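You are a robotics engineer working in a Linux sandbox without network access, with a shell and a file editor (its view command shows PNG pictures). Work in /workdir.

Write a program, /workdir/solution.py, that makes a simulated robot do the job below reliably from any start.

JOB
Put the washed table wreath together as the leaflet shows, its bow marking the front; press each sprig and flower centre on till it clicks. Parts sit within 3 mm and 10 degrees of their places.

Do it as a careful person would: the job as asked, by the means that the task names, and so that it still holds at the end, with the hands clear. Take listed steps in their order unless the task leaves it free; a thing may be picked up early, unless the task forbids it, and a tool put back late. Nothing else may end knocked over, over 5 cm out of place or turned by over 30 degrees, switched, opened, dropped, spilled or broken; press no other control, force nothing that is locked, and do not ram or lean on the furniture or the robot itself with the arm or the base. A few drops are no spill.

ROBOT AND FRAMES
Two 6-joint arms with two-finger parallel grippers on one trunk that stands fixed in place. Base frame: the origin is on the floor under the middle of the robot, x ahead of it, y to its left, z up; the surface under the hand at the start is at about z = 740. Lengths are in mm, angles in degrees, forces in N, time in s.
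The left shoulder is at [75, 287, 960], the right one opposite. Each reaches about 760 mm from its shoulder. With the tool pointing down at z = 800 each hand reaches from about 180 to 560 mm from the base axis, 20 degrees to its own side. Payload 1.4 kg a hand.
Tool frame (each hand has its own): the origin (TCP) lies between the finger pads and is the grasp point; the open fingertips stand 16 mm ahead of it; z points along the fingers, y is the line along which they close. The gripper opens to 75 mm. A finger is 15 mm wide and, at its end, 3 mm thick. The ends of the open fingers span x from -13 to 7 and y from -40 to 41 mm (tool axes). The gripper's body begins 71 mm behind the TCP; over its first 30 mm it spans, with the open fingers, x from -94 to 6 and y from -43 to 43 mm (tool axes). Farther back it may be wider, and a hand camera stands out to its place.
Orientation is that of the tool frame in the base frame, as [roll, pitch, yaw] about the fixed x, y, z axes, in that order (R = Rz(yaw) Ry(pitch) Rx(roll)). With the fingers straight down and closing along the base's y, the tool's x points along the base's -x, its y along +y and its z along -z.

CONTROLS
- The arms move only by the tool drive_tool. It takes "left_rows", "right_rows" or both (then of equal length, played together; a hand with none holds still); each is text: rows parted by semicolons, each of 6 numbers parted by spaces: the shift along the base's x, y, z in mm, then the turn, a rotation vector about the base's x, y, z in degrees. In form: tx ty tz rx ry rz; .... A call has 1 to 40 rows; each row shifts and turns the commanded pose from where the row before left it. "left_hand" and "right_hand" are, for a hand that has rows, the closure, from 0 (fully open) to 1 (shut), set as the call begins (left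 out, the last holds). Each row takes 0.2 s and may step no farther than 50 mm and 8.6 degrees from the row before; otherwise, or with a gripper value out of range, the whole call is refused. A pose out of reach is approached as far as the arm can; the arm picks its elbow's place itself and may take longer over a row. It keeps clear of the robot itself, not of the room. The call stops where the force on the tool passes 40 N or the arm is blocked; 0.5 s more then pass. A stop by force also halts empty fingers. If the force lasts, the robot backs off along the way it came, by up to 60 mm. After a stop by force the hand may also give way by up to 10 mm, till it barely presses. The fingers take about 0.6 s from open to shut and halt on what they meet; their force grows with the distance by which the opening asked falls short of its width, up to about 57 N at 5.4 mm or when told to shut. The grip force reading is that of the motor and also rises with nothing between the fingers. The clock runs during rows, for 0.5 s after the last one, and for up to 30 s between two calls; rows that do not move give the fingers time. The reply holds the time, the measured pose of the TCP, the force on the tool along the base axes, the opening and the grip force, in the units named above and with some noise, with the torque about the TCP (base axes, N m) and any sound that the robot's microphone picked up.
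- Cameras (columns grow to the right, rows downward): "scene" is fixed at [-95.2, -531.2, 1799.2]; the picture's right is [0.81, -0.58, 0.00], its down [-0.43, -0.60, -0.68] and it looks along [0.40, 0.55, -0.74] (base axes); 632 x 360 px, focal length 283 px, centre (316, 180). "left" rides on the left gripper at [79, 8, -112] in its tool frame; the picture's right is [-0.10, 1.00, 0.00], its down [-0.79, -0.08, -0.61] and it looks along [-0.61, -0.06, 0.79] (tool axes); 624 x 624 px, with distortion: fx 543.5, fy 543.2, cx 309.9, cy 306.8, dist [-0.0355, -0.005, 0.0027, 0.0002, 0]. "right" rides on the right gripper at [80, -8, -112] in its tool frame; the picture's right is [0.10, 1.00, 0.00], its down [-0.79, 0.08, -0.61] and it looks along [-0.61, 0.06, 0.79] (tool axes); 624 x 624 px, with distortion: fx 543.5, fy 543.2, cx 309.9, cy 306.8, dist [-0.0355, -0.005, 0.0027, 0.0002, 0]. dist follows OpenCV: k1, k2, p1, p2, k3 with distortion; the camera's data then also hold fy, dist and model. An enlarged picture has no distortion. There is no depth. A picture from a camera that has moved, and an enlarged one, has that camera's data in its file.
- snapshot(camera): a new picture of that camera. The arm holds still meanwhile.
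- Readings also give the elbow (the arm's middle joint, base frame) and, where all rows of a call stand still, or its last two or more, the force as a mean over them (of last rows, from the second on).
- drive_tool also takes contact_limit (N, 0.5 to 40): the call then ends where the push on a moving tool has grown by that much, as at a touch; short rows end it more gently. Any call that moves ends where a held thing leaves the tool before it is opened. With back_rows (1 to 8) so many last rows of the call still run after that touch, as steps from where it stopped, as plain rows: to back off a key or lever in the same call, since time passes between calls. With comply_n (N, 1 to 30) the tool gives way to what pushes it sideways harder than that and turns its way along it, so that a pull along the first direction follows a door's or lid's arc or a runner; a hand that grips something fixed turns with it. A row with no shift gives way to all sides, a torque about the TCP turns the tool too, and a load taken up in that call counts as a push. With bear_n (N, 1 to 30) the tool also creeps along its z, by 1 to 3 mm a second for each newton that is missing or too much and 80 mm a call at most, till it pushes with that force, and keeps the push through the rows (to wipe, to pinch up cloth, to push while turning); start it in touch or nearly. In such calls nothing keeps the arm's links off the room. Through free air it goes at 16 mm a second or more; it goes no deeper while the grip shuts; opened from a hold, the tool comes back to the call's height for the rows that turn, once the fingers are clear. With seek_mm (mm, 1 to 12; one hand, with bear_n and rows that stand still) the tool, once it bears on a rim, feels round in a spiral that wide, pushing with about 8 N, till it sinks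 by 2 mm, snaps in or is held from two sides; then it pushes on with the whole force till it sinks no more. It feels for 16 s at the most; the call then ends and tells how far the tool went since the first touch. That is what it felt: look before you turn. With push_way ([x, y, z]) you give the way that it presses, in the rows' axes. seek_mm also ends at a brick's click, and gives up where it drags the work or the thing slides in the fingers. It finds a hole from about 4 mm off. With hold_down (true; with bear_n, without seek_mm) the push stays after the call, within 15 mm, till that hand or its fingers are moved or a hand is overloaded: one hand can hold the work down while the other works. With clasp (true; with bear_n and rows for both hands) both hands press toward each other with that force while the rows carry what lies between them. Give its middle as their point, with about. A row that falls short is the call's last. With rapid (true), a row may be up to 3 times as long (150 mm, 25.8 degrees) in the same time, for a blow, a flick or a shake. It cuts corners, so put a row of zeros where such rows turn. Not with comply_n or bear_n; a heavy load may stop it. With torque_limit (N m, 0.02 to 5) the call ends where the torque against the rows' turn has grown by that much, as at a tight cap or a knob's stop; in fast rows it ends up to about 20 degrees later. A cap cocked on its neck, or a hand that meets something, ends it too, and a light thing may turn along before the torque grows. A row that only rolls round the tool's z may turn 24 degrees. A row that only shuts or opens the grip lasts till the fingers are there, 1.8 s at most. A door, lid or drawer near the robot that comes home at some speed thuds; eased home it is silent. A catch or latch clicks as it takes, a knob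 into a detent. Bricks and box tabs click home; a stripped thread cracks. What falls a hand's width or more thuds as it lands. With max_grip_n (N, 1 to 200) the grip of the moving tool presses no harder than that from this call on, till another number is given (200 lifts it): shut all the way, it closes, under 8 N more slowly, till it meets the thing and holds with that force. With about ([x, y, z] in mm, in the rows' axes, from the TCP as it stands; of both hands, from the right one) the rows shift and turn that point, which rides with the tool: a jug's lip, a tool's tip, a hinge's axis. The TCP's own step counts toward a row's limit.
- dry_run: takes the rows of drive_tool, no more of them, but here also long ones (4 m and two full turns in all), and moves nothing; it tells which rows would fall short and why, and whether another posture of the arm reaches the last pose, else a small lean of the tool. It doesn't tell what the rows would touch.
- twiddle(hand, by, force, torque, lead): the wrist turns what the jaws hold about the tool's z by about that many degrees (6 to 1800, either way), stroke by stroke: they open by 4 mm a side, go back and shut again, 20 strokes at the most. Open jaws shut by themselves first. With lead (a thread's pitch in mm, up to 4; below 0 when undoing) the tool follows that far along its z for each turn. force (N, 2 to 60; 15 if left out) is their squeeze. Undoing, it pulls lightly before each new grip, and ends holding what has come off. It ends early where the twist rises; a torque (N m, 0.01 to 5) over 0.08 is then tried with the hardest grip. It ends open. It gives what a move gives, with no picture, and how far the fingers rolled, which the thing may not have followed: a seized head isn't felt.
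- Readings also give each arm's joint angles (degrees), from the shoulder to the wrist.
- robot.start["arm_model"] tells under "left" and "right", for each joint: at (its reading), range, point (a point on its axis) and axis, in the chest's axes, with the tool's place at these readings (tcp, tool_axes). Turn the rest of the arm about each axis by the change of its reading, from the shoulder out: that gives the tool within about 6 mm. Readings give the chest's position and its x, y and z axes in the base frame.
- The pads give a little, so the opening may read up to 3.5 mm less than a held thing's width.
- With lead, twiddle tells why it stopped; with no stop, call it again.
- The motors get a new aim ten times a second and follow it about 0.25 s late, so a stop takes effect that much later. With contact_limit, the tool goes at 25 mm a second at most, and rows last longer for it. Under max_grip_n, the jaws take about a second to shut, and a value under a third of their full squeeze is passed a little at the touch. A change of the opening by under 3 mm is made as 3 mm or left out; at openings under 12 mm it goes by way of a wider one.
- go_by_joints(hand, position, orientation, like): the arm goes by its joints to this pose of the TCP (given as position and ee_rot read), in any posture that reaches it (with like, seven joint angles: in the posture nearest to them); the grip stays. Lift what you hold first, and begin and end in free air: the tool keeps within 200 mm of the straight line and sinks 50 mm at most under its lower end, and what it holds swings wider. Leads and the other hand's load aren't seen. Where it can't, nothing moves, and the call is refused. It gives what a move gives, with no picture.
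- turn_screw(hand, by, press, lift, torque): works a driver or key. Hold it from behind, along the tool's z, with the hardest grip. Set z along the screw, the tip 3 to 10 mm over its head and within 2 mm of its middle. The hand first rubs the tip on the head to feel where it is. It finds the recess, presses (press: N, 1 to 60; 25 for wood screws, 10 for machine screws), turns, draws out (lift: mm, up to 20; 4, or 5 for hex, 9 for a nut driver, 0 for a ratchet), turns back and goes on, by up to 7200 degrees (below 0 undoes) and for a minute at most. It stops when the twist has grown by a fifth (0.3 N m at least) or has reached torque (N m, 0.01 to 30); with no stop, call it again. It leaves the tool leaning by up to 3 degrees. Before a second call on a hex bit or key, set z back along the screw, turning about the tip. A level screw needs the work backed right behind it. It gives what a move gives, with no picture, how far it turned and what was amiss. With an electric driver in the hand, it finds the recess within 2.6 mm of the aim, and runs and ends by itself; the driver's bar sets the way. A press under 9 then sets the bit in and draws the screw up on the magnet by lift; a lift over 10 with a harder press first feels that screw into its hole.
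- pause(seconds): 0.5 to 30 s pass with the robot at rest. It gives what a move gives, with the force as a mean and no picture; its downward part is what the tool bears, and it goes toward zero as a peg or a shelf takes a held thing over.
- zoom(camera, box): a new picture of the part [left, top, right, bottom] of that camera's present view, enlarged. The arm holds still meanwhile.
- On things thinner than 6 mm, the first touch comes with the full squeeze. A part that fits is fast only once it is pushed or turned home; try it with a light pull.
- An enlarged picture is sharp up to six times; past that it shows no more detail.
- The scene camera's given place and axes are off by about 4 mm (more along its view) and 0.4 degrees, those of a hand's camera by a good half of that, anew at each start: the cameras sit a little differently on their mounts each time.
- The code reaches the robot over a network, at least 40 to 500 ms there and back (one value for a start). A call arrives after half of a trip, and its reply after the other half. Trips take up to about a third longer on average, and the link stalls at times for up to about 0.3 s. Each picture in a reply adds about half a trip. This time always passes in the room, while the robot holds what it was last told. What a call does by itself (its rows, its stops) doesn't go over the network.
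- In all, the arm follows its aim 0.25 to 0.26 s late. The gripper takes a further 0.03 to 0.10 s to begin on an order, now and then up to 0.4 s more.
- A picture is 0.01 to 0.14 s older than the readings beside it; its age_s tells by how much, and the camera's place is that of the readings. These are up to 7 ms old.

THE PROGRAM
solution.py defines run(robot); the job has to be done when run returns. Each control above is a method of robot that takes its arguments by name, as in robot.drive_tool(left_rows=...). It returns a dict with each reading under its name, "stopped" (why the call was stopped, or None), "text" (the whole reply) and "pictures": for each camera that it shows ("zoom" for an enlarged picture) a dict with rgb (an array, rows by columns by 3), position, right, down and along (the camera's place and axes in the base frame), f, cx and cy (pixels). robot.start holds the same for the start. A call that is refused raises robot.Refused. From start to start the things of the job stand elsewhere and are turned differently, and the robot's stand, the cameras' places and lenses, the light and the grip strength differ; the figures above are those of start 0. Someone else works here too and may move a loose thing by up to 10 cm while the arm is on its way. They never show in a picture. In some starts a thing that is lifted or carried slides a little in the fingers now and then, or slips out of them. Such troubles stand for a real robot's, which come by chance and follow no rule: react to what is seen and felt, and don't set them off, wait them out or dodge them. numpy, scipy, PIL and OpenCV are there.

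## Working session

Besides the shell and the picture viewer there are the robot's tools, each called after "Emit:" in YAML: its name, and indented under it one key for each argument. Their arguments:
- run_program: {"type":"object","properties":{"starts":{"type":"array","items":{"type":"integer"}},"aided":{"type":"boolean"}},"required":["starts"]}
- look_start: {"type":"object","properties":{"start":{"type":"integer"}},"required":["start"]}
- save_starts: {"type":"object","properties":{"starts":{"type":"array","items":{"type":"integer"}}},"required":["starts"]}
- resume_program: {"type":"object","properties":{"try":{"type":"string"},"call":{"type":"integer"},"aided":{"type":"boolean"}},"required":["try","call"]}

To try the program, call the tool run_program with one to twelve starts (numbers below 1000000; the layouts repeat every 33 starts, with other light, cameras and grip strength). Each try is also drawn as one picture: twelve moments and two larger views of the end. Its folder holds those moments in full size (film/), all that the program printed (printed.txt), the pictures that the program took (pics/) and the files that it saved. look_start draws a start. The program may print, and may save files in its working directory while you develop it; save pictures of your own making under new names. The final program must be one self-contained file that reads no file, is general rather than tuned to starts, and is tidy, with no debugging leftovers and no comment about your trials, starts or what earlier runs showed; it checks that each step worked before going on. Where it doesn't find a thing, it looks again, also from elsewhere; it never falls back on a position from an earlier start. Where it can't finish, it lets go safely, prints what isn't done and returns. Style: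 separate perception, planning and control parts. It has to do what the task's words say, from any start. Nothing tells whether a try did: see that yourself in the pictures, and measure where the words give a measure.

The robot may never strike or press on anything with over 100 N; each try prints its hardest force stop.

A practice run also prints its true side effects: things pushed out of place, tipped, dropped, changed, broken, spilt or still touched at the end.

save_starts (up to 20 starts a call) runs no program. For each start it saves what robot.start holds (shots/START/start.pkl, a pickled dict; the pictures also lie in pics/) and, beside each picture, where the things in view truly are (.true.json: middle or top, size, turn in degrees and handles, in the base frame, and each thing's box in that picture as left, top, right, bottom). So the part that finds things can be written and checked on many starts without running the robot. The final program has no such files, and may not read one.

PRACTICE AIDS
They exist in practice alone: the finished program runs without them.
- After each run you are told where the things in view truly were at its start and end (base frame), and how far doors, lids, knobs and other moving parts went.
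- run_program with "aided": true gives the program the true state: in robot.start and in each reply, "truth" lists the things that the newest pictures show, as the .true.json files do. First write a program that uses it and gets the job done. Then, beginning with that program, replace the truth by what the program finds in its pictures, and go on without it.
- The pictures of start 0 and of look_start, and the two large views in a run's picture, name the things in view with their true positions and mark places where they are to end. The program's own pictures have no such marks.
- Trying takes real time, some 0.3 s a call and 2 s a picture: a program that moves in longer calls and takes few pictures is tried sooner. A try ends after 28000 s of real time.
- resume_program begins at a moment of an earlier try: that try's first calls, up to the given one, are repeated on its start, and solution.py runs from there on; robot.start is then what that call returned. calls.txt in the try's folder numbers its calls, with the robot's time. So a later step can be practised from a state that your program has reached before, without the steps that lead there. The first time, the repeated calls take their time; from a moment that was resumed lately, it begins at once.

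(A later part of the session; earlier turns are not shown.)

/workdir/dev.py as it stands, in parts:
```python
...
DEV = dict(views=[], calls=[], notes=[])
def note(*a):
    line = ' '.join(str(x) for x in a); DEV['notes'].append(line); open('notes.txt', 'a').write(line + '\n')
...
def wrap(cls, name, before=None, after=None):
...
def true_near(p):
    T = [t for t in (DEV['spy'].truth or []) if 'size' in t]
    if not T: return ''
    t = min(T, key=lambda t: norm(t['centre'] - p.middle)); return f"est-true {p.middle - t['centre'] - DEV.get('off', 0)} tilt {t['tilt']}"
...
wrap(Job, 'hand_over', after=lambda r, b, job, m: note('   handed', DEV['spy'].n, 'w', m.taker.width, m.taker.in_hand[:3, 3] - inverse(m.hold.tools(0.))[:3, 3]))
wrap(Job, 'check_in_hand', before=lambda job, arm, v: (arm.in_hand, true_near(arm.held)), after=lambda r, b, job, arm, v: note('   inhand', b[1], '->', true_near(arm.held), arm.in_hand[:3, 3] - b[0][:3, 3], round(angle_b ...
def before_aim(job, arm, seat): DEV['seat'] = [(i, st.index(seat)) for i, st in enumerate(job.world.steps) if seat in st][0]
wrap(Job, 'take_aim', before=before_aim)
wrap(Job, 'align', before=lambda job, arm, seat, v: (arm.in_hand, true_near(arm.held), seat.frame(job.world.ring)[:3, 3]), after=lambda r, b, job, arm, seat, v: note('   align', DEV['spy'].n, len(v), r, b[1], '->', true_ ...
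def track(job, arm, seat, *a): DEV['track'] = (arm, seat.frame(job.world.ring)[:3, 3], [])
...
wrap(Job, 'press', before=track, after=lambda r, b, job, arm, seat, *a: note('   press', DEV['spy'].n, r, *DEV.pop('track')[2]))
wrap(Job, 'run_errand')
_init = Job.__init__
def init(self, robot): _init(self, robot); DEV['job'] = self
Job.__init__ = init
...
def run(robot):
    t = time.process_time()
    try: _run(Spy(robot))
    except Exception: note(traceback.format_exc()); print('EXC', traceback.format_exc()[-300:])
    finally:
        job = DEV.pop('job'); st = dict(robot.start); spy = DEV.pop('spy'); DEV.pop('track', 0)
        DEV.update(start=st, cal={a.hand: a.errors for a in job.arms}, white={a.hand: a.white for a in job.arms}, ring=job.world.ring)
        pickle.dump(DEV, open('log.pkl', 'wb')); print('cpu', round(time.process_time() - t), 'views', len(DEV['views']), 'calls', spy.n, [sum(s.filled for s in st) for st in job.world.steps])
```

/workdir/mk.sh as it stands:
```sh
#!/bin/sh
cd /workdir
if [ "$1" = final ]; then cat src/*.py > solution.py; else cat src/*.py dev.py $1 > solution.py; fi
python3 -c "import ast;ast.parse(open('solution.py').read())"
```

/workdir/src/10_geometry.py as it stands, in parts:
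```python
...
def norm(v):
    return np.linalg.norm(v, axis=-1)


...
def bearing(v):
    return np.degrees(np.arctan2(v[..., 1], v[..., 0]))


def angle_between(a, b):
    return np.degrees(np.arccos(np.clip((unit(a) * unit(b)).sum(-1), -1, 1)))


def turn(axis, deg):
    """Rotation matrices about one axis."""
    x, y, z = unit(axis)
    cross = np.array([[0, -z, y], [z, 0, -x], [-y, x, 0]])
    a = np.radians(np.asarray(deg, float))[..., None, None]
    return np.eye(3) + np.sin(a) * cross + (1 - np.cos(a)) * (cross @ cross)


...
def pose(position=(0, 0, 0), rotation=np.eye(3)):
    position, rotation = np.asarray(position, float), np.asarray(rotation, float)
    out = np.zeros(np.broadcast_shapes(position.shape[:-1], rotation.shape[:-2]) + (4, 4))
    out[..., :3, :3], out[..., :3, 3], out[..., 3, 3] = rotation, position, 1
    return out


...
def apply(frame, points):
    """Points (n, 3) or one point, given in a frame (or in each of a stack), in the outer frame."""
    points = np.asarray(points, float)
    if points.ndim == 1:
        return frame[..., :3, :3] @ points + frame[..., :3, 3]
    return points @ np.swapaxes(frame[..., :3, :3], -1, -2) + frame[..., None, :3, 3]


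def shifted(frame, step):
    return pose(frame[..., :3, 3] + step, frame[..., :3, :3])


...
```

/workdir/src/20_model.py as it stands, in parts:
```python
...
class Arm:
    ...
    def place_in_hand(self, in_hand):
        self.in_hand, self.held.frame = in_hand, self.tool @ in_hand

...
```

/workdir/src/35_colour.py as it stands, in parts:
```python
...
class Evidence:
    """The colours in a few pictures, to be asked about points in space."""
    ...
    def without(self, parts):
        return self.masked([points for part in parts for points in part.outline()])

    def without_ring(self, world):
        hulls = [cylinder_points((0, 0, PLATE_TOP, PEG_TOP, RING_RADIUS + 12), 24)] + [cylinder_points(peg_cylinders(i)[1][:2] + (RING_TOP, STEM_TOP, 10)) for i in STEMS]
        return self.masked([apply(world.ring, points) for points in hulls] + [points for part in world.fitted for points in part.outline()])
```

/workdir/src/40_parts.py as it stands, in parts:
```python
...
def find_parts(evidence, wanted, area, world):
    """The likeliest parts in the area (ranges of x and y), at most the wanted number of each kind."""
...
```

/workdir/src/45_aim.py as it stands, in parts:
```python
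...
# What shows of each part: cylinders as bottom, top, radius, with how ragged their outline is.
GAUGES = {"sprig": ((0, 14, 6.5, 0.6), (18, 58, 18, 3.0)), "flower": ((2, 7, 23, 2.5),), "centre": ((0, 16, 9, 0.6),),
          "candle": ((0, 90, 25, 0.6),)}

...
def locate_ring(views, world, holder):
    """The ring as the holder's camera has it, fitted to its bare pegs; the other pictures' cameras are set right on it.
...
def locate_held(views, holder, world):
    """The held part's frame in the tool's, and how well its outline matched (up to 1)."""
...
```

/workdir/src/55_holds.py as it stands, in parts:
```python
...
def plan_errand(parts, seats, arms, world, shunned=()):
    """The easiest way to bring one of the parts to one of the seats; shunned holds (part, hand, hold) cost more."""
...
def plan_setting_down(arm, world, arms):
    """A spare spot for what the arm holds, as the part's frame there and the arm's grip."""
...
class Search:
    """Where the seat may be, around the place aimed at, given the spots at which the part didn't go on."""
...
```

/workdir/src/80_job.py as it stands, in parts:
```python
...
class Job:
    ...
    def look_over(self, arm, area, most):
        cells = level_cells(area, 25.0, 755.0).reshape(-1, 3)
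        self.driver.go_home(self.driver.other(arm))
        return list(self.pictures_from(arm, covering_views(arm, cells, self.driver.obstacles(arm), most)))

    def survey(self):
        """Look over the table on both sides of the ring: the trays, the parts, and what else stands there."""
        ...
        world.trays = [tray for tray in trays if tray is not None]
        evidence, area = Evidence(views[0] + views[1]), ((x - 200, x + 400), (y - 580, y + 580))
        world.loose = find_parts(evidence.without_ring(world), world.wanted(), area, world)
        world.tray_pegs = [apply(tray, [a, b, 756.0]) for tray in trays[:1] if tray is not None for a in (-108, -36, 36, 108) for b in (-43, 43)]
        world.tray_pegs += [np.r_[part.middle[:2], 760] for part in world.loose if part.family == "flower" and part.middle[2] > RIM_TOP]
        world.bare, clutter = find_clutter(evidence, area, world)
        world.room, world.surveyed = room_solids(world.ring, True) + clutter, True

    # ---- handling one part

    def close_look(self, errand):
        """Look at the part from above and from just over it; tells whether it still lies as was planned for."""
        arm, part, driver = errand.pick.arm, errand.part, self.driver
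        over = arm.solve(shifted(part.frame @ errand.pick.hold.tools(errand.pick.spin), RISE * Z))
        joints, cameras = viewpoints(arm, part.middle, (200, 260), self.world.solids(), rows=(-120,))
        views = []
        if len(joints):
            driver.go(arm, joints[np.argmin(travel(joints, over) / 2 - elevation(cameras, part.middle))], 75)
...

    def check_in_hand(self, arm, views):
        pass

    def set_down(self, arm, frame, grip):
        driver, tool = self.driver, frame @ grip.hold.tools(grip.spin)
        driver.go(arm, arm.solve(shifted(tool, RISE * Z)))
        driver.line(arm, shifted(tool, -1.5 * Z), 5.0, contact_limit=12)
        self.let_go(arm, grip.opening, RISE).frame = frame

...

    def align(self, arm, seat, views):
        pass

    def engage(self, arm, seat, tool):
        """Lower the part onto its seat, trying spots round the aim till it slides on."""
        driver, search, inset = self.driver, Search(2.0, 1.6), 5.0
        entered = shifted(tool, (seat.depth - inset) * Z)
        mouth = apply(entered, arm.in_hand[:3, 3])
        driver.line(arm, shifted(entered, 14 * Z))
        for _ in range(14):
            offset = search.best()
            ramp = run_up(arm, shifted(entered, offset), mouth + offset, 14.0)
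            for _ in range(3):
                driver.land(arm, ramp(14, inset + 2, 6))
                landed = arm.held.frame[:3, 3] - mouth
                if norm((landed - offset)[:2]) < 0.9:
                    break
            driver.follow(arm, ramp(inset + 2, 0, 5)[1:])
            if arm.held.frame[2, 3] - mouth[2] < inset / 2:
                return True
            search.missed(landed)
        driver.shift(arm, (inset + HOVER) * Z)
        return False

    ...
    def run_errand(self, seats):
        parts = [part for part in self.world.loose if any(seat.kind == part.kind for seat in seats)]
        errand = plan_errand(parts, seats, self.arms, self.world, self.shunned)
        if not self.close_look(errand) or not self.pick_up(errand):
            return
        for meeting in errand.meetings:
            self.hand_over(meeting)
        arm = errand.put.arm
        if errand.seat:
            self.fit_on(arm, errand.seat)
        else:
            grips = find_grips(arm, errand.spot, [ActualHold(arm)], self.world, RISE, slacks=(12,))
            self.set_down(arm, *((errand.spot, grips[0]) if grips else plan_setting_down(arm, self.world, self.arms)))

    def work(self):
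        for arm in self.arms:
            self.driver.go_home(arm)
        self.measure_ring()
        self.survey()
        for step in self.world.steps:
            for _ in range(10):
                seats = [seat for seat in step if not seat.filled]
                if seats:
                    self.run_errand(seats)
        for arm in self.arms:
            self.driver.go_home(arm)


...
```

View /tmp/m1.png

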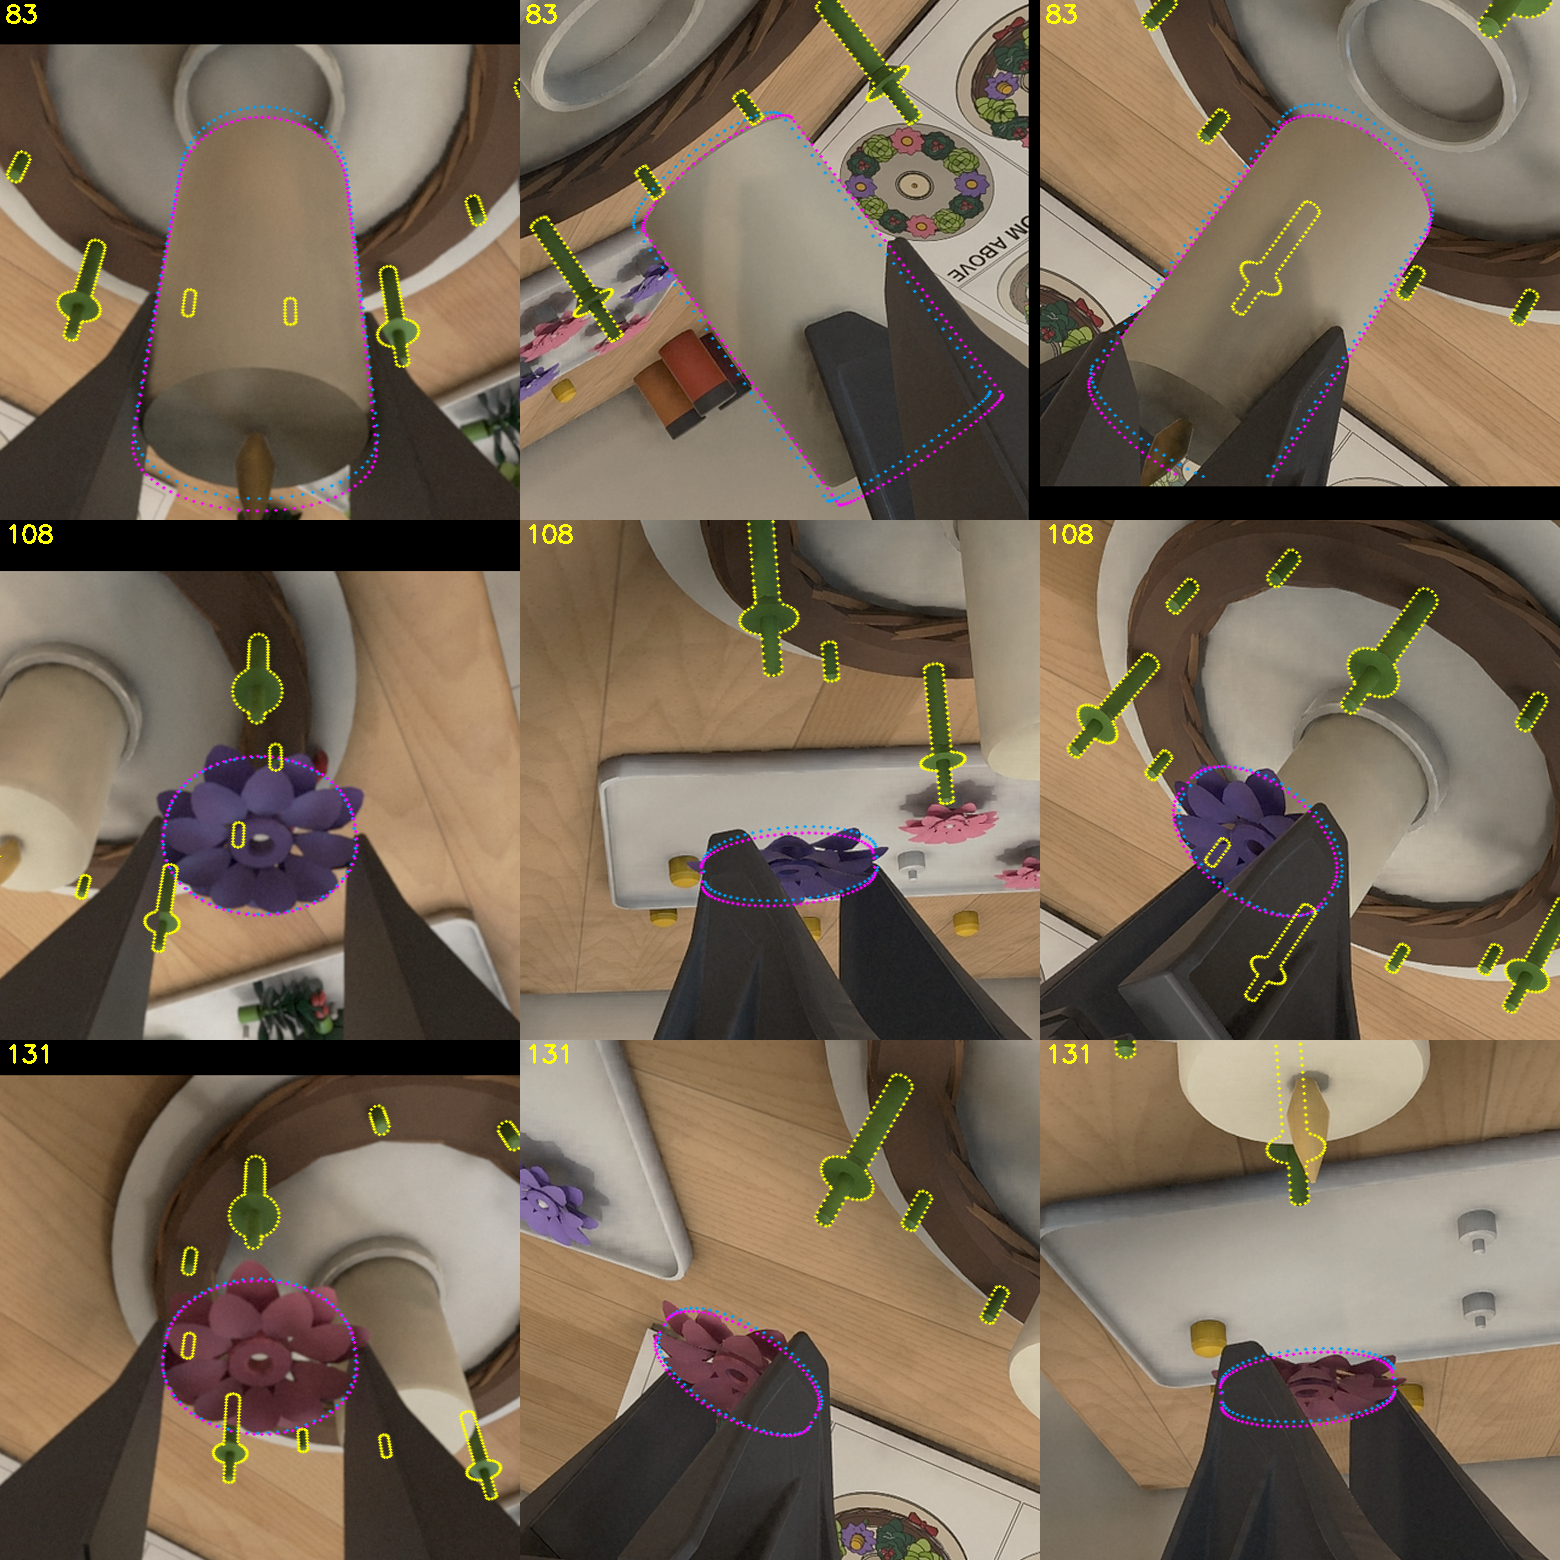

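```bash
cd /workdir; python3 - <<'EOF'
p='/workdir/src/45_aim.py'; s=open(p).read()
s=s.replace('"flower": ((2, 7, 23, 2.5),)','"flower": ((3, 8, 23.5, 2.5),)').replace('"candle": ((0, 90, 25, 0.6),)','"candle": ((2, 87.5, 24.8, 0.6),)')
open(p,'w').write(s)
p='/workdir/src/80_job.py'; s=open(p).read()
s=s.replace('''    def check_in_hand(self, arm, views):
        pass
''','''    def check_in_hand(self, arm, views):
        in_hand, worth = locate_held(views, arm, self.world)
        if worth > 0.3:
            arm.place_in_hand(in_hand)
        return worth
''')
s=s.replace('''    def align(self, arm, seat, views):
        pass
''','''    def align(self, arm, seat, views):
        ring, share = locate_ring(views, self.world, arm)
        if share > 0.4:
            target = apply(ring, seat.spot + seat.depth * Z)
            level = pose(rotation=turn(Z, bearing(ring[:3, 0])))
            self.world.ring = shifted(level, (target - apply(level, seat.spot)) * [1, 1, 0])
        return round(share, 2), round(self.check_in_hand(arm, views), 2)
''')
s=s.replace('''    # ---- handling one part
''','''    def search_near(self, spot):
        """Find the parts round a spot anew."""
        world, area = self.world, ((spot[0] - 150, spot[0] + 150), (spot[1] - 150, spot[1] + 150))
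        arm = min(self.arms, key=lambda each: norm(each.kinematics.base - spot))
        evidence = Evidence(self.look_over(arm, area, 4))
        world.loose = [part for part in world.loose if np.abs(part.middle - spot)[:2].max() > 140]
        wanted = world.wanted() - Counter(part.kind for part in world.loose)
        world.loose += find_parts(evidence.without_ring(world).without(world.loose), wanted, area, world)

    # ---- handling one part
''')
s=s.replace('''            for _ in range(10):
                seats = [seat for seat in step if not seat.filled]
                if seats:
                    self.run_errand(seats)
''','''            for _ in range(len(step) + 6):
                seats = [seat for seat in step if not seat.filled]
                try:
                    if seats:
                        self.run_errand(seats)
                except (Moved, Dropped) as trouble:
                    self.search_near(trouble.part.middle)
                except NoWay:
                    for arm in self.arms:
                        if arm.held:
                            self.set_down(arm, *plan_setting_down(arm, self.world, self.arms))
''')
s=s.replace('''        errand = plan_errand(parts, seats,''','''        if not parts:
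            return self.survey()
        errand = plan_errand(parts, seats,''')
s=s.replace("Search(2.0, 1.6)","Search(1.3, 1.5)")
open(p,'w').write(s)
p='/workdir/dev.py'; s=open(p).read()
s=s.replace("wrap(Job, 'run_errand')","""wrap(Job, 'run_errand')
wrap(Job, 'set_down', after=lambda r, b, job, arm, f, g: note('   set_down', DEV['spy'].n, f[:3, 3], f[:3, 2]))
wrap(Job, 'search_near', after=lambda r, b, job, spot: note('search', DEV['spy'].n, spot, dict(Counter(p.kind for p in job.world.loose)), 'missing', dict(job.world.wanted() - Counter(p.kind for p in job.world.loose))))""")
s=s.replace("note('   inhand', b[1],","note('   inhand', DEV['spy'].n, round(r, 2), b[1],")
s=s.replace("len(v), r, b[1], '->', true_near(arm.held), 'dhand', arm.in_hand[:3, 3] - b[0][:3, 3], round(angle_between(arm.in_hand[:3, 2], b[0][:3, 2]), 1), 'dseat'","len(v), *r, 'dseat'")
s=s.replace("print('EXC', traceback.format_exc()[-300:])","print('EXC', traceback.format_exc()[-120:])")
s=s.replace("print('cpu', round(time.process_time() - t),","print('cpu', round(time.process_time() - t), 'wall', round(time.time() - w0),").replace("    t = time.process_time()\n","    t, w0 = time.process_time(), time.time()\n")
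open(p,'w').write(s)
EOF
sh mk.sh
```

```text
(no output)
```

Emit:
run_program:
  starts: [33,34,36,43]
  aided: true

```text
start 33: the program ran to its end; ended at 2534 s after 1246 calls; force stops 0; side effects: wr eye1 on the floor; wr eye3 on the floor; wr eye4 on the floor; wr lime4 on the floor; picture: runs/016_start33/film.png
truly, at the start (base frame, mm): wreath ring middle [416.0, 20.0, 779.0], turned -139.0 degrees; plastic flower middle [555.0, -240.0, 758.0], turned -85.0 degrees; plastic flower middle [563.0, -330.0, 758.0], turned -85.0 degrees; plastic flower middle [485.0, -337.0, 758.0], turned -85.0 degrees; plastic flower middle [478.0, -247.0, 758.0], turned -85.0 degrees; battery candle middle [362.0, -246.0, 797.0], turned -85.0 degrees; berry sprig middle [653.0, 287.0, 755.0], turned -1.0 degrees; flower centre middle [570.0, -478.0, 748.0], turned -171.0 degrees; leaf sprig middle [553.0, 293.0, 774.0], turned -16.0 degrees; berry sprig middle [435.0, 260.0, 759.0], turned 80.0 degrees; flower centre middle [453.0, -484.0, 748.0], turned -89.0 degrees; leaf sprig middle [484.0, 349.0, 759.0], turned -44.0 degrees; berry sprig middle [421.0, 310.0, 759.0], turned -13.0 degrees; flower centre middle [349.0, -340.0, 752.0], turned -85.0 degrees; leaf sprig middle [262.0, 481.0, 755.0], turned 147.0 degrees; berry sprig middle [340.0, 360.0, 760.0], turned 94.0 degrees
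truly, at the end (base frame, mm): wreath ring middle [432.0, 40.0, 779.0], turned -141.0 degrees; plastic flower middle [483.0, 54.0, 760.0], turned -166.0 degrees; plastic flower middle [426.0, 101.0, 762.0], turned -11.0 degrees; plastic flower middle [291.0, 49.0, 749.0], turned -73.0 degrees; plastic flower middle [382.0, -83.0, 750.0], turned 5.0 degrees; battery candle middle [431.0, 39.0, 803.0], turned -61.0 degrees; berry sprig middle [653.0, 287.0, 755.0], turned -1.0 degrees; flower centre middle [591.0, 39.0, 8.0], turned 91.0 degrees; leaf sprig middle [552.0, 292.0, 774.0], turned -10.0 degrees; berry sprig middle [433.0, 259.0, 759.0], turned 79.0 degrees; leaf sprig middle [483.0, 348.0, 759.0], turned -44.0 degrees; berry sprig middle [324.0, 152.0, 770.0], turned 165.0 degrees; leaf sprig middle [262.0, 481.0, 755.0], turned 147.0 degrees; berry sprig middle [338.0, 360.0, 760.0], turned 97.0 degrees; white drying tray middle [444.0, 334.0, 748.0], turned -90.0 degrees; white drying tray middle [450.0, -295.0, 750.0], turned -85.0 degrees
cpu 167 wall 3042 views 277 calls 1246 [1, 0, 0, 4, 0]

start 34: the program ran to its end; ended at 328 s after 144 calls; force stops 0; side effects: wr dark1 is still touched; picture: runs/016_start34/film.png
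truly, at the start (base frame, mm): wreath ring middle [411.0, -46.0, 779.0], turned 101.0 degrees; plastic flower middle [553.0, -270.0, 758.0], turned -90.0 degrees; plastic flower middle [553.0, -360.0, 758.0], turned -90.0 degrees; plastic flower middle [475.0, -360.0, 758.0], turned -90.0 degrees; plastic flower middle [475.0, -270.0, 758.0], turned -90.0 degrees; battery candle middle [326.0, -273.0, 797.0], turned -143.0 degrees; berry sprig middle [553.0, 377.0, 774.0], turned -90.0 degrees; flower centre middle [613.0, -315.0, 748.0], turned 65.0 degrees; leaf sprig middle [680.0, 297.0, 756.0], turned 144.0 degrees; berry sprig middle [474.0, 331.0, 759.0], turned -33.0 degrees; flower centre middle [600.0, -445.0, 748.0], turned 165.0 degrees; leaf sprig middle [443.0, 257.0, 759.0], turned -4.0 degrees; berry sprig middle [526.0, 249.0, 759.0], turned 162.0 degrees; flower centre middle [402.0, -375.0, 752.0], turned 42.0 degrees; leaf sprig middle [337.0, 293.0, 774.0], turned -154.0 degrees; flower centre middle [446.0, -465.0, 748.0], turned -2.0 degrees
truly, at the end (base frame, mm): wreath ring middle [411.0, -46.0, 779.0], turned 101.0 degrees; plastic flower middle [553.0, -270.0, 758.0], turned -90.0 degrees; plastic flower middle [553.0, -360.0, 758.0], turned -90.0 degrees; plastic flower middle [475.0, -360.0, 758.0], turned -90.0 degrees; plastic flower middle [475.0, -270.0, 758.0], turned -90.0 degrees; battery candle middle [326.0, -273.0, 797.0], turned -143.0 degrees; berry sprig middle [317.0, -105.0, 853.0], turned -157.0 degrees; leaf sprig middle [680.0, 297.0, 756.0], turned 144.0 degrees; berry sprig middle [474.0, 331.0, 759.0], turned -33.0 degrees; flower centre middle [600.0, -445.0, 748.0], turned 165.0 degrees; leaf sprig middle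 [443.0, 257.0, 759.0], turned -4.0 degrees; berry sprig middle [526.0, 249.0, 759.0], turned 162.0 degrees; flower centre middle [402.0, -375.0, 752.0], turned 42.0 degrees; leaf sprig middle [337.0, 293.0, 774.0], turned -154.0 degrees; flower centre middle [446.0, -465.0, 748.0], turned -2.0 degrees; white drying tray middle [445.0, -315.0, 750.0], turned -90.0 degrees
EXC e NoWay(f"the {arm.hand} arm didn't get where it was sent")
<run_path>.NoWay: the left arm didn't get where it was sent

cpu 24 wall 390 views 42 calls 144 [0, 0, 0, 0, 0]

start 36: the program ran to its end; ended at 3923 s after 1875 calls; force stops 0; side effects: wr flower1 is still touched; picture: runs/016_start36/film.png
truly, at the start (base frame, mm): wreath ring middle [472.0, 174.0, 779.0], turned -108.0 degrees; plastic flower middle [607.0, -108.0, 758.0], turned -88.0 degrees; plastic flower middle [611.0, -198.0, 758.0], turned -88.0 degrees; plastic flower middle [533.0, -201.0, 758.0], turned -88.0 degrees; plastic flower middle [529.0, -111.0, 758.0], turned -88.0 degrees; battery candle middle [400.0, -88.0, 797.0], turned -56.0 degrees; berry sprig middle [705.0, 455.0, 756.0], turned -172.0 degrees; leaf sprig middle [621.0, 432.0, 759.0], turned 163.0 degrees; berry sprig middle [520.0, 427.0, 759.0], turned 63.0 degrees; flower centre middle [495.0, -296.0, 748.0], turned -119.0 degrees; leaf sprig middle [570.0, 516.0, 759.0], turned 15.0 degrees; berry sprig middle [459.0, 443.0, 774.0], turned 132.0 degrees; leaf sprig middle [369.0, 580.0, 774.0], turned -91.0 degrees; berry sprig middle [387.0, 527.0, 774.0], turned -117.0 degrees; flower centre middle [443.0, -234.0, 752.0], turned 6.0 degrees; leaf sprig middle [473.0, 517.0, 760.0], turned 139.0 degrees
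truly, at the end (base frame, mm): wreath ring middle [474.0, 174.0, 779.0], turned -108.0 degrees; plastic flower middle [395.0, 109.0, 881.0], turned -48.0 degrees; plastic flower middle [610.0, -198.0, 758.0], turned -88.0 degrees; plastic flower middle [532.0, -201.0, 758.0], turned -88.0 degrees; plastic flower middle [529.0, -111.0, 758.0], turned -88.0 degrees; battery candle middle [473.0, 174.0, 803.0], turned -30.0 degrees; berry sprig middle [705.0, 455.0, 756.0], turned -172.0 degrees; leaf sprig middle [620.0, 432.0, 759.0], turned 163.0 degrees; berry sprig middle [519.0, 427.0, 759.0], turned 63.0 degrees; leaf sprig middle [569.0, 515.0, 759.0], turned 15.0 degrees; berry sprig middle [314.0, 3.0, 770.0], turned 61.0 degrees; leaf sprig middle [327.0, 107.0, 770.0], turned -164.0 degrees; berry sprig middle [386.0, 179.0, 797.0], turned -165.0 degrees; leaf sprig middle [472.0, 517.0, 760.0], turned 139.0 degrees; white drying tray middle [501.0, -157.0, 750.0], turned -88.0 degrees; white drying tray middle [494.0, 485.0, 748.0], turned -90.0 degrees
EXC  NoWay(f"the {arm.hand} arm didn't get where it was sent")
<run_path>.NoWay: the right arm didn't get where it was sent

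cpu 113 wall 4685 views 228 calls 1875 [1, 1, 0, 0, 0]

start 43: the program ran to its end; ended at 3456 s after 1742 calls; force stops 0; side effects: none; picture: runs/016_start43/film.png
truly, at the start (base frame, mm): wreath ring middle [509.0, 116.0, 779.0], turned -70.0 degrees; plastic flower middle [617.0, -151.0, 758.0], turned -92.0 degrees; plastic flower middle [614.0, -241.0, 758.0], turned -92.0 degrees; plastic flower middle [537.0, -239.0, 758.0], turned -92.0 degrees; plastic flower middle [539.0, -149.0, 758.0], turned -92.0 degrees; battery candle middle [451.0, -150.0, 797.0], turned 49.0 degrees; berry sprig middle [708.0, 426.0, 756.0], turned -116.0 degrees; flower centre middle [470.0, -412.0, 748.0], turned -95.0 degrees; leaf sprig middle [603.0, 393.0, 774.0], turned -16.0 degrees; berry sprig middle [520.0, 351.0, 759.0], turned 165.0 degrees; flower centre middle [615.0, -329.0, 748.0], turned -170.0 degrees; leaf sprig middle [573.0, 470.0, 759.0], turned 82.0 degrees; berry sprig middle [452.0, 360.0, 759.0], turned 174.0 degrees; flower centre middle [503.0, -339.0, 748.0], turned -17.0 degrees; leaf sprig middle [366.0, 401.0, 759.0], turned 9.0 degrees; berry sprig middle [386.0, 455.0, 759.0], turned 85.0 degrees
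truly, at the end (base frame, mm): wreath ring middle [522.0, 121.0, 779.0], turned -64.0 degrees; plastic flower middle [493.0, 38.0, 806.0], turned -68.0 degrees; plastic flower middle [605.0, 92.0, 806.0], turned -20.0 degrees; plastic flower middle [551.0, 204.0, 806.0], turned -5.0 degrees; plastic flower middle [439.0, 149.0, 806.0], turned -58.0 degrees; battery candle middle [521.0, 122.0, 803.0], turned 75.0 degrees; berry sprig middle [708.0, 426.0, 756.0], turned -116.0 degrees; flower centre middle [470.0, -412.0, 748.0], turned -95.0 degrees; leaf sprig middle [603.0, 393.0, 774.0], turned -16.0 degrees; berry sprig middle [520.0, 351.0, 759.0], turned 165.0 degrees; flower centre middle [378.0, -3.0, 748.0], turned -152.0 degrees; leaf sprig middle [573.0, 470.0, 759.0], turned 82.0 degrees; berry sprig middle [327.0, -2.0, 770.0], turned 139.0 degrees; leaf sprig middle [366.0, 401.0, 759.0], turned 9.0 degrees; berry sprig middle [386.0, 455.0, 759.0], turned 85.0 degrees; leaf sprig middle [470.0, 461.0, 760.0], turned 154.0 degrees
cpu 146 wall 4343 views 301 calls 1742 [1, 0, 0, 4, 1]
```

```bash
cd /workdir; grep -v "^   look True\|press.*True\|^   align" runs/016_start33/notes.txt | cut -c1-260 | head -90
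```

```text
ring [415.7  19.7] 131.0 off [-0.3 -0.3  0. ]
survey 68 {'candle': 1, 'berry': 4, 'leaf': 4, 'purple': 2, 'pink': 2, 'centre': 4} trays 2 room 218
ERRAND 68 candle [ 361.4 -246.4  796. ] up r h64p15 c0 o65 [] r c3 
   pick 77 True w 48.5 [0.  0.  0.1]
   inhand 83 0.95 est-true [ 0.2 -1.3 -1.4] tilt 1 -> est-true [ 1.5 -0.  -0.8] tilt 1 [-2.2  0.1 -0. ] 0.3
   engage 88 True [-2.7 -1.8 11.7]f-2 [-0.8 -1.1 14. ]f-1 [-0.1 -0.3 12.9]f-1 [ 0.4 -0.4 6.2]f-1
ERRAND 93 berry [421.1 311.1 759.7] ly l h22p120 c2 o47 ['h49p45'] r c3 
   pick 102 True w 30.0 [0.6 0.  0.1]
   inhand 107 0.15 est-true [ 2.2 -3.4  2.9] tilt 45 -> est-true [ 2.2 -3.4  2.9] tilt 45 [0. 0. 0.] 0.0
   handed 112 w 29.8 [-0.2  0.  -1.3]
   inhand 119 0.21 est-true [ 0.2 -0.9  5.1] tilt 1 -> est-true [ 0.2 -0.9  5.1] tilt 1 [0. 0. 0.] 0.0
   engage 123 True [ 1.4 1.3 16. ]f2 [-0.5 -0.2 15. ]f1 [0.3 0.4 5.6]f1
   press 129 False [0.2 0.3 4.4]f3 [0.2 0.5 4.3]f5 [0.4 0.9 3.9]f8 [2.3 2.1 3.6]f9 [11.5 11.5 3.1]f8 [11.1 10.3 6.8]f-0
   inhand 136 0.19 est-true [0.2 0.3 5.1] tilt 1 -> est-true [0.2 0.3 5.1] tilt 1 [0. 0. 0.] 0.0
   engage 139 True [ 0. 0. 14.]f2 [-0.1 0.  7. ]f2
   press 145 False [-0.2 -0.8 1.4]f2 [-0.2 -0.7 1.2]f4 [-0.1 -0.5 1.1]f6 [2. 1.5 1.1]f10 [8.7 8.2 0.9]f9 [-0.4 -0.3 -3.1]f1
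   inhand 152 0.2 est-true [-0.2 -0.3  4.9] tilt 2 -> est-true [-0.2 -0.3  4.9] tilt 2 [0. 0. 0.] 0.0
   engage 155 True [-0.6 0.1 15.1]f2 [ 0.3 -0.7 6.8]f0
   press 161 False [0.1 0.9 0.4]f2 [-0.5 0.1 -2.2]f2 [ 0.9 0.9 -6.2]f3 [ 3.9 3.9 -8.5]f3 [ 5.5  6.2 -10.4]f6 [-0.4 -0.2 -2.9]f-0
   XX 162 run_errand NoWay a berry part didn't go on
   set_down 167 [325.7 149.7 740. ] [0. 0. 1.]
ERRAND 167 berry [325.7 149.7 770.5] up l h49p15 c0 o47 [] l c3 
   pick 177 True w 29.8 [-1.8  0.  -1.1]
   inhand 183 0.12 est-true [ 0.9 -0.1  1.3] tilt 1 -> est-true [ 0.9 -0.1  1.3] tilt 1 [0. 0. 0.] 0.0
   engage 186 True [ 0.4 0.4 15.3]f0 [-0.5 -0.3 6.9]f1
   press 192 False [-0.3 -1.1 0.5]f2 [-1.2 -0.4 -3.8]f1 [-0.5 -0.6 -7.5]f2 [ -0.9 -0.8 -15.3]f1 [ -0.6 -0.9 -16.3]f5 [-0.1 -1. -1.1]f-2
   inhand 200 0.15 est-true [ 0.7 -0.   2.5] tilt 0 -> est-true [ 0.7 -0.   2.5] tilt 0 [0. 0. 0.] 0.0
   engage 203 True [-0.3 -0.2 13.8]f-1 [ 0.5 -0.2 8. ]f0
   press 209 False [ 0.6 -0.9 0.7]f1 [-0.  0. -2.5]f1 [-0.1 -0.7 -6.9]f2 [ -0.5 -0.4 -13.8]f1 [ -0.4 -0.2 -16.6]f6 [ 0.1 -0. -1.7]f-2
   inhand 216 0.11 est-true [ 1.3 -0.1  2. ] tilt 0 -> est-true [ 1.3 -0.1  2. ] tilt 0 [0. 0. 0.] 0.0
   engage 220 True [ 0.8 0.4 15.4]f1 [-0.2 -0.4 13.8]f-0 [-0.2 -0.5 8.6]f-0
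   press 226 False [-0.2 -0.8 -0.4]f2 [-0.7 0.2 -3.8]f3 [-0.1 -0.2 -7.5]f2 [ -0.7 -0.2 -14.7]f3 [ -0.5 -1. -16.5]f6 [-0.9 -0. -1.5]f-2
   XX 227 run_errand NoWay a berry part didn't go on
      ! call 229 ['set_down', 'line'] {'stopped in row 13 (left hand)': "the force on the tool changed by as much as was asked; the commanded pose now lies on the row's line, as far along as the tool got"}
   set_down 231 [325.7 149.7 740. ] [0. 0. 1.]
ERRAND 231 berry [325.7 149.7 770.5] up l h49p15 c0 o47 [] l c3 
   pick 240 True w 29.8 [-1.7  0.  -1.5]
   inhand 247 0.12 est-true [ 1.  -0.2  1.5] tilt 0 -> est-true [ 1.  -0.2  1.5] tilt 0 [0. 0. 0.] 0.0
   engage 250 True [ 0.7 -0.1 13.9]f0 [ 0.2 -0.5 8.2]f0
   press 256 False [-0.8 -0.4 0.5]f1 [-1.7 0.8 -4.6]f1 [-1.2 0.5 -7.7]f1 [ -0.7 -1.4 -13.7]f1 [ -0.7 -1.2 -16.3]f5 [-0.4 0.1 -1.4]f-1
   inhand 263 0.12 est-true [1.1 0.1 1.9] tilt 0 -> est-true [1.1 0.1 1.9] tilt 0 [0. 0. 0.] 0.0
   engage 266 True [-0.3 -0.8 15.1]f1 [-0.  0.1 7.8]f1
   press 272 False [-0.2 0.2 1. ]f1 [-1.  0.2 -3.7]f2 [-1.1 0.8 -8.8]f1 [ -0.5 -0.4 -14.3]f2 [ -0.8 -0.1 -16.3]f4 [ 0.  0.7 -1.8]f-1
   inhand 279 0.12 est-true [ 1.3 -0.   2.4] tilt 0 -> est-true [ 1.3 -0.   2.4] tilt 0 [0. 0. 0.] 0.0
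   engage 282 True [-0.2 -0.2 15.1]f0 [ 0.4 -0.3 7.1]f0
   press 288 False [-0.5 -0.3 0.4]f1 [-0.5 -0.3 -3. ]f2 [-0.3 -0.6 -8. ]f2 [ -0.7 -0.3 -15.2]f2 [ -0.5 -0.7 -16.2]f5 [-0.2 -0.3 -2.3]f-3
   XX 289 run_errand NoWay a berry part didn't go on
      ! call 291 ['set_down', 'line'] {'stopped in row 13 (left hand)': "the force on the tool changed by as much as was asked; the commanded pose now lies on the row's line, as far along as the tool got"}
   set_down 293 [325.7 149.7 740. ] [0. 0. 1.]
ERRAND 293 berry [325.7 149.7 770.5] up l h49p15 c0 o47 [] l c3 
   pick 302 True w 29.8 [-2.2  0.  -1.9]
   inhand 308 0.12 est-true [0.7 0.3 1.5] tilt 1 -> est-true [0.7 0.3 1.5] tilt 1 [0. 0. 0.] 0.0
   engage 311 True [ 0.3 -0.5 14.5]f-0 [-0. -0.6 8.3]f0
   press 317 False [-0.7 -0.3 1.1]f2 [-1.1 0.2 -3.3]f1 [-0.4 -0.5 -7.4]f1 [ -0.5 -0.6 -14.3]f2 [ -0.7 -0.2 -16.1]f6 [-0.6 0.2 -1.4]f-2
   inhand 324 0.12 est-true [0.9 0.7 2.8] tilt 0 -> est-true [0.9 0.7 2.8] tilt 0 [0. 0. 0.] 0.0
   engage 327 True [-0.  0.7 14.4]f0 [ 0.4 -0.6 7.2]f0
   press 333 False [-1.1 1.3 -2. ]f-0 [-1.3 0.3 -3.4]f1 [-0.6 -0.5 -6.9]f2 [ -0.6 -0.6 -14.2]f3 [ -0.4 -0.7 -16.1]f6 [-0.2 -0.1 -1.4]f-3
   inhand 340 0.13 est-true [1.2 0.3 2.3] tilt 1 -> est-true [1.2 0.3 2.3] tilt 1 [0. 0. 0.] 0.0
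   engage 343 True [-0.1 0.1 14.8]f1 [-0.1 -0.9 8.3]f1
   press 349 False [-0.8 -0.2 0. ]f1 [-0.6 -0.8 -2.2]f2 [-0.3 -0.8 -7.5]f2 [ -0.4 -0.9 -14.5]f2 [ -0.1 -1.1 -16.1]f5 [-0.5 -0.3 -1.5]f-2
   XX 350 run_errand NoWay a berry part didn't go on
   set_down 354 [325.7 149.7 740. ] [0. 0. 1.]
ERRAND 354 berry [325.7 149.7 770.5] up l h49p15 c0 o47 [] l c3 
   pick 363 True w 29.8 [-1.8  0.  -1.4]
   inhand 369 0.12 est-true [ 1.  -0.3  1.9] tilt 1 -> est-true [ 1.  -0.3  1.9] tilt 1 [0. 0. 0.] 0.0
   engage 373 True [ 0.8 -0.9 15.7]f0 [ 0.3 -0.1 14.6]f-0 [-0.8 -1.2 7.3]f1
   press 379 False [-1.3 0. -0.7]f2 [-1.4 0.1 -3.1]f1 [-1.4 -0.1 -8.8]f2 [ -1.5  0.3 -14.9]f2 [ -1.5 -0.1 -16.3]f6 [-1.1 0.5 -2.5]f-2
   inhand 386 0.12 est-true [ 1.8 -0.5  2.5] tilt 0 -> est-true [ 1.8 -0.5  2.5] tilt 0 [0. 0. 0.] 0.0
   engage 389 True [-0.6 0.1 14.1]f-1 [ 0.6 -0.4 7.9]f1
   press 395 False [-0.2 0.2 0.3]f2 [-0.6 0.9 -3. ]f2 [-0.3 -0.2 -7.3]f1 [ -0.5  0.2 -14.5]f1 [ -0.2  0.2 -15.9]f6 [-0.6 0.2 -1.7]f-2
   inhand 402 0.16 est-true [ 1.5 -0.6  2.6] tilt 0 -> est-true [ 1.5 -0.6  2.6] tilt 0 [0. 0. 0.] 0.0
   engage 405 True [ 0.1 0.5 15.1]f0 [ 0.4 -1.3 7.4]f0
   press 411 False [ 0.1 -1.  0.8]f2 [-0.3 -0.8 -2.7]f1 [-0.7 -0.7 -7.8]f2 [ -0.  -1.1 -14.7]f1 [ -0.1 -1.4 -16.2]f6 [-0.8 -0.2 -1.8]f-3
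   XX 412 run_errand NoWay a berry part didn't go on
   set_down 416 [325.7 149.7 740. ] [0. 0. 1.]
ERRAND 416 berry [325.7 149.7 770.5] up l h49p15 c0 o47 [] l c3 
   pick 425 True w 29.8 [-1.   0.  -1.3]
   inhand 431 0.12 est-true [0.2 0.2 1.4] tilt 0 -> est-true [0.2 0.2 1.4] tilt 0 [0. 0. 0.] 0.0
   engage 434 True [ 0.5 0.1 15.8]f0 [ 0.5 -1.3 8.4]f0
   press 440 False [-0.5 -0.8 0.6]f1 [-1.3 0. -2.9]f2 [-0.8 -0.6 -7.6]f1 [ -0.7 -0.4 -14.8]f0 [ -0.6 -0.4 -16.1]f6 [-0.7 0.3 -2.4]f-3
   inhand 447 0.11 est-true [0.8 0.3 2.4] tilt 0 -> est-true [0.8 0.3 2.4] tilt 0 [0. 0. 0.] 0.0
   engage 450 True [ 0.3 0.1 14.4]f0 [-0.7 -0.9 7.1]f0
   press 456 False [-0.5 -1.1 0.7]f1 [-0.6 -1. -2.1]f2 [-0.9 0. -7.6]f2 [ -0.4 -0.5 -15. ]f1 [ -1.  -0.6 -16.1]f6 [-0.1 -0.6 -1.4]f-1
   inhand 463 0.11 est-true [0.5 0.3 2.9] tilt 0 -> est-true [0.5 0.3 2.9] tilt 0 [0. 0. 0.] 0.0
   engage 466 True [-0.3 0.3 13.7]f0 [ 0.7 -0.2 7.6]f-0
   press 472 False [ 0.1 -0.8 0.7]f1 [-0.1 -0.7 -2.5]f2 [-0.5 -1. -7.4]f3 [ -0.6 -0.4 -14.3]f1 [ -1.2  0.3 -15.9]f6 [-0.7 -0.1 -2.1]f-2
   XX 473 run_errand NoWay a berry part didn't go on
   set_down 477 [325.7 149.7 740. ] [0. 0. 1.]
ERRAND 477 berry [325.7 149.7 770.5] up l h49p15 c0 o47 [] l c3 
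   pick 486 True w 29.8 [-1.7  0.  -0.8]
```

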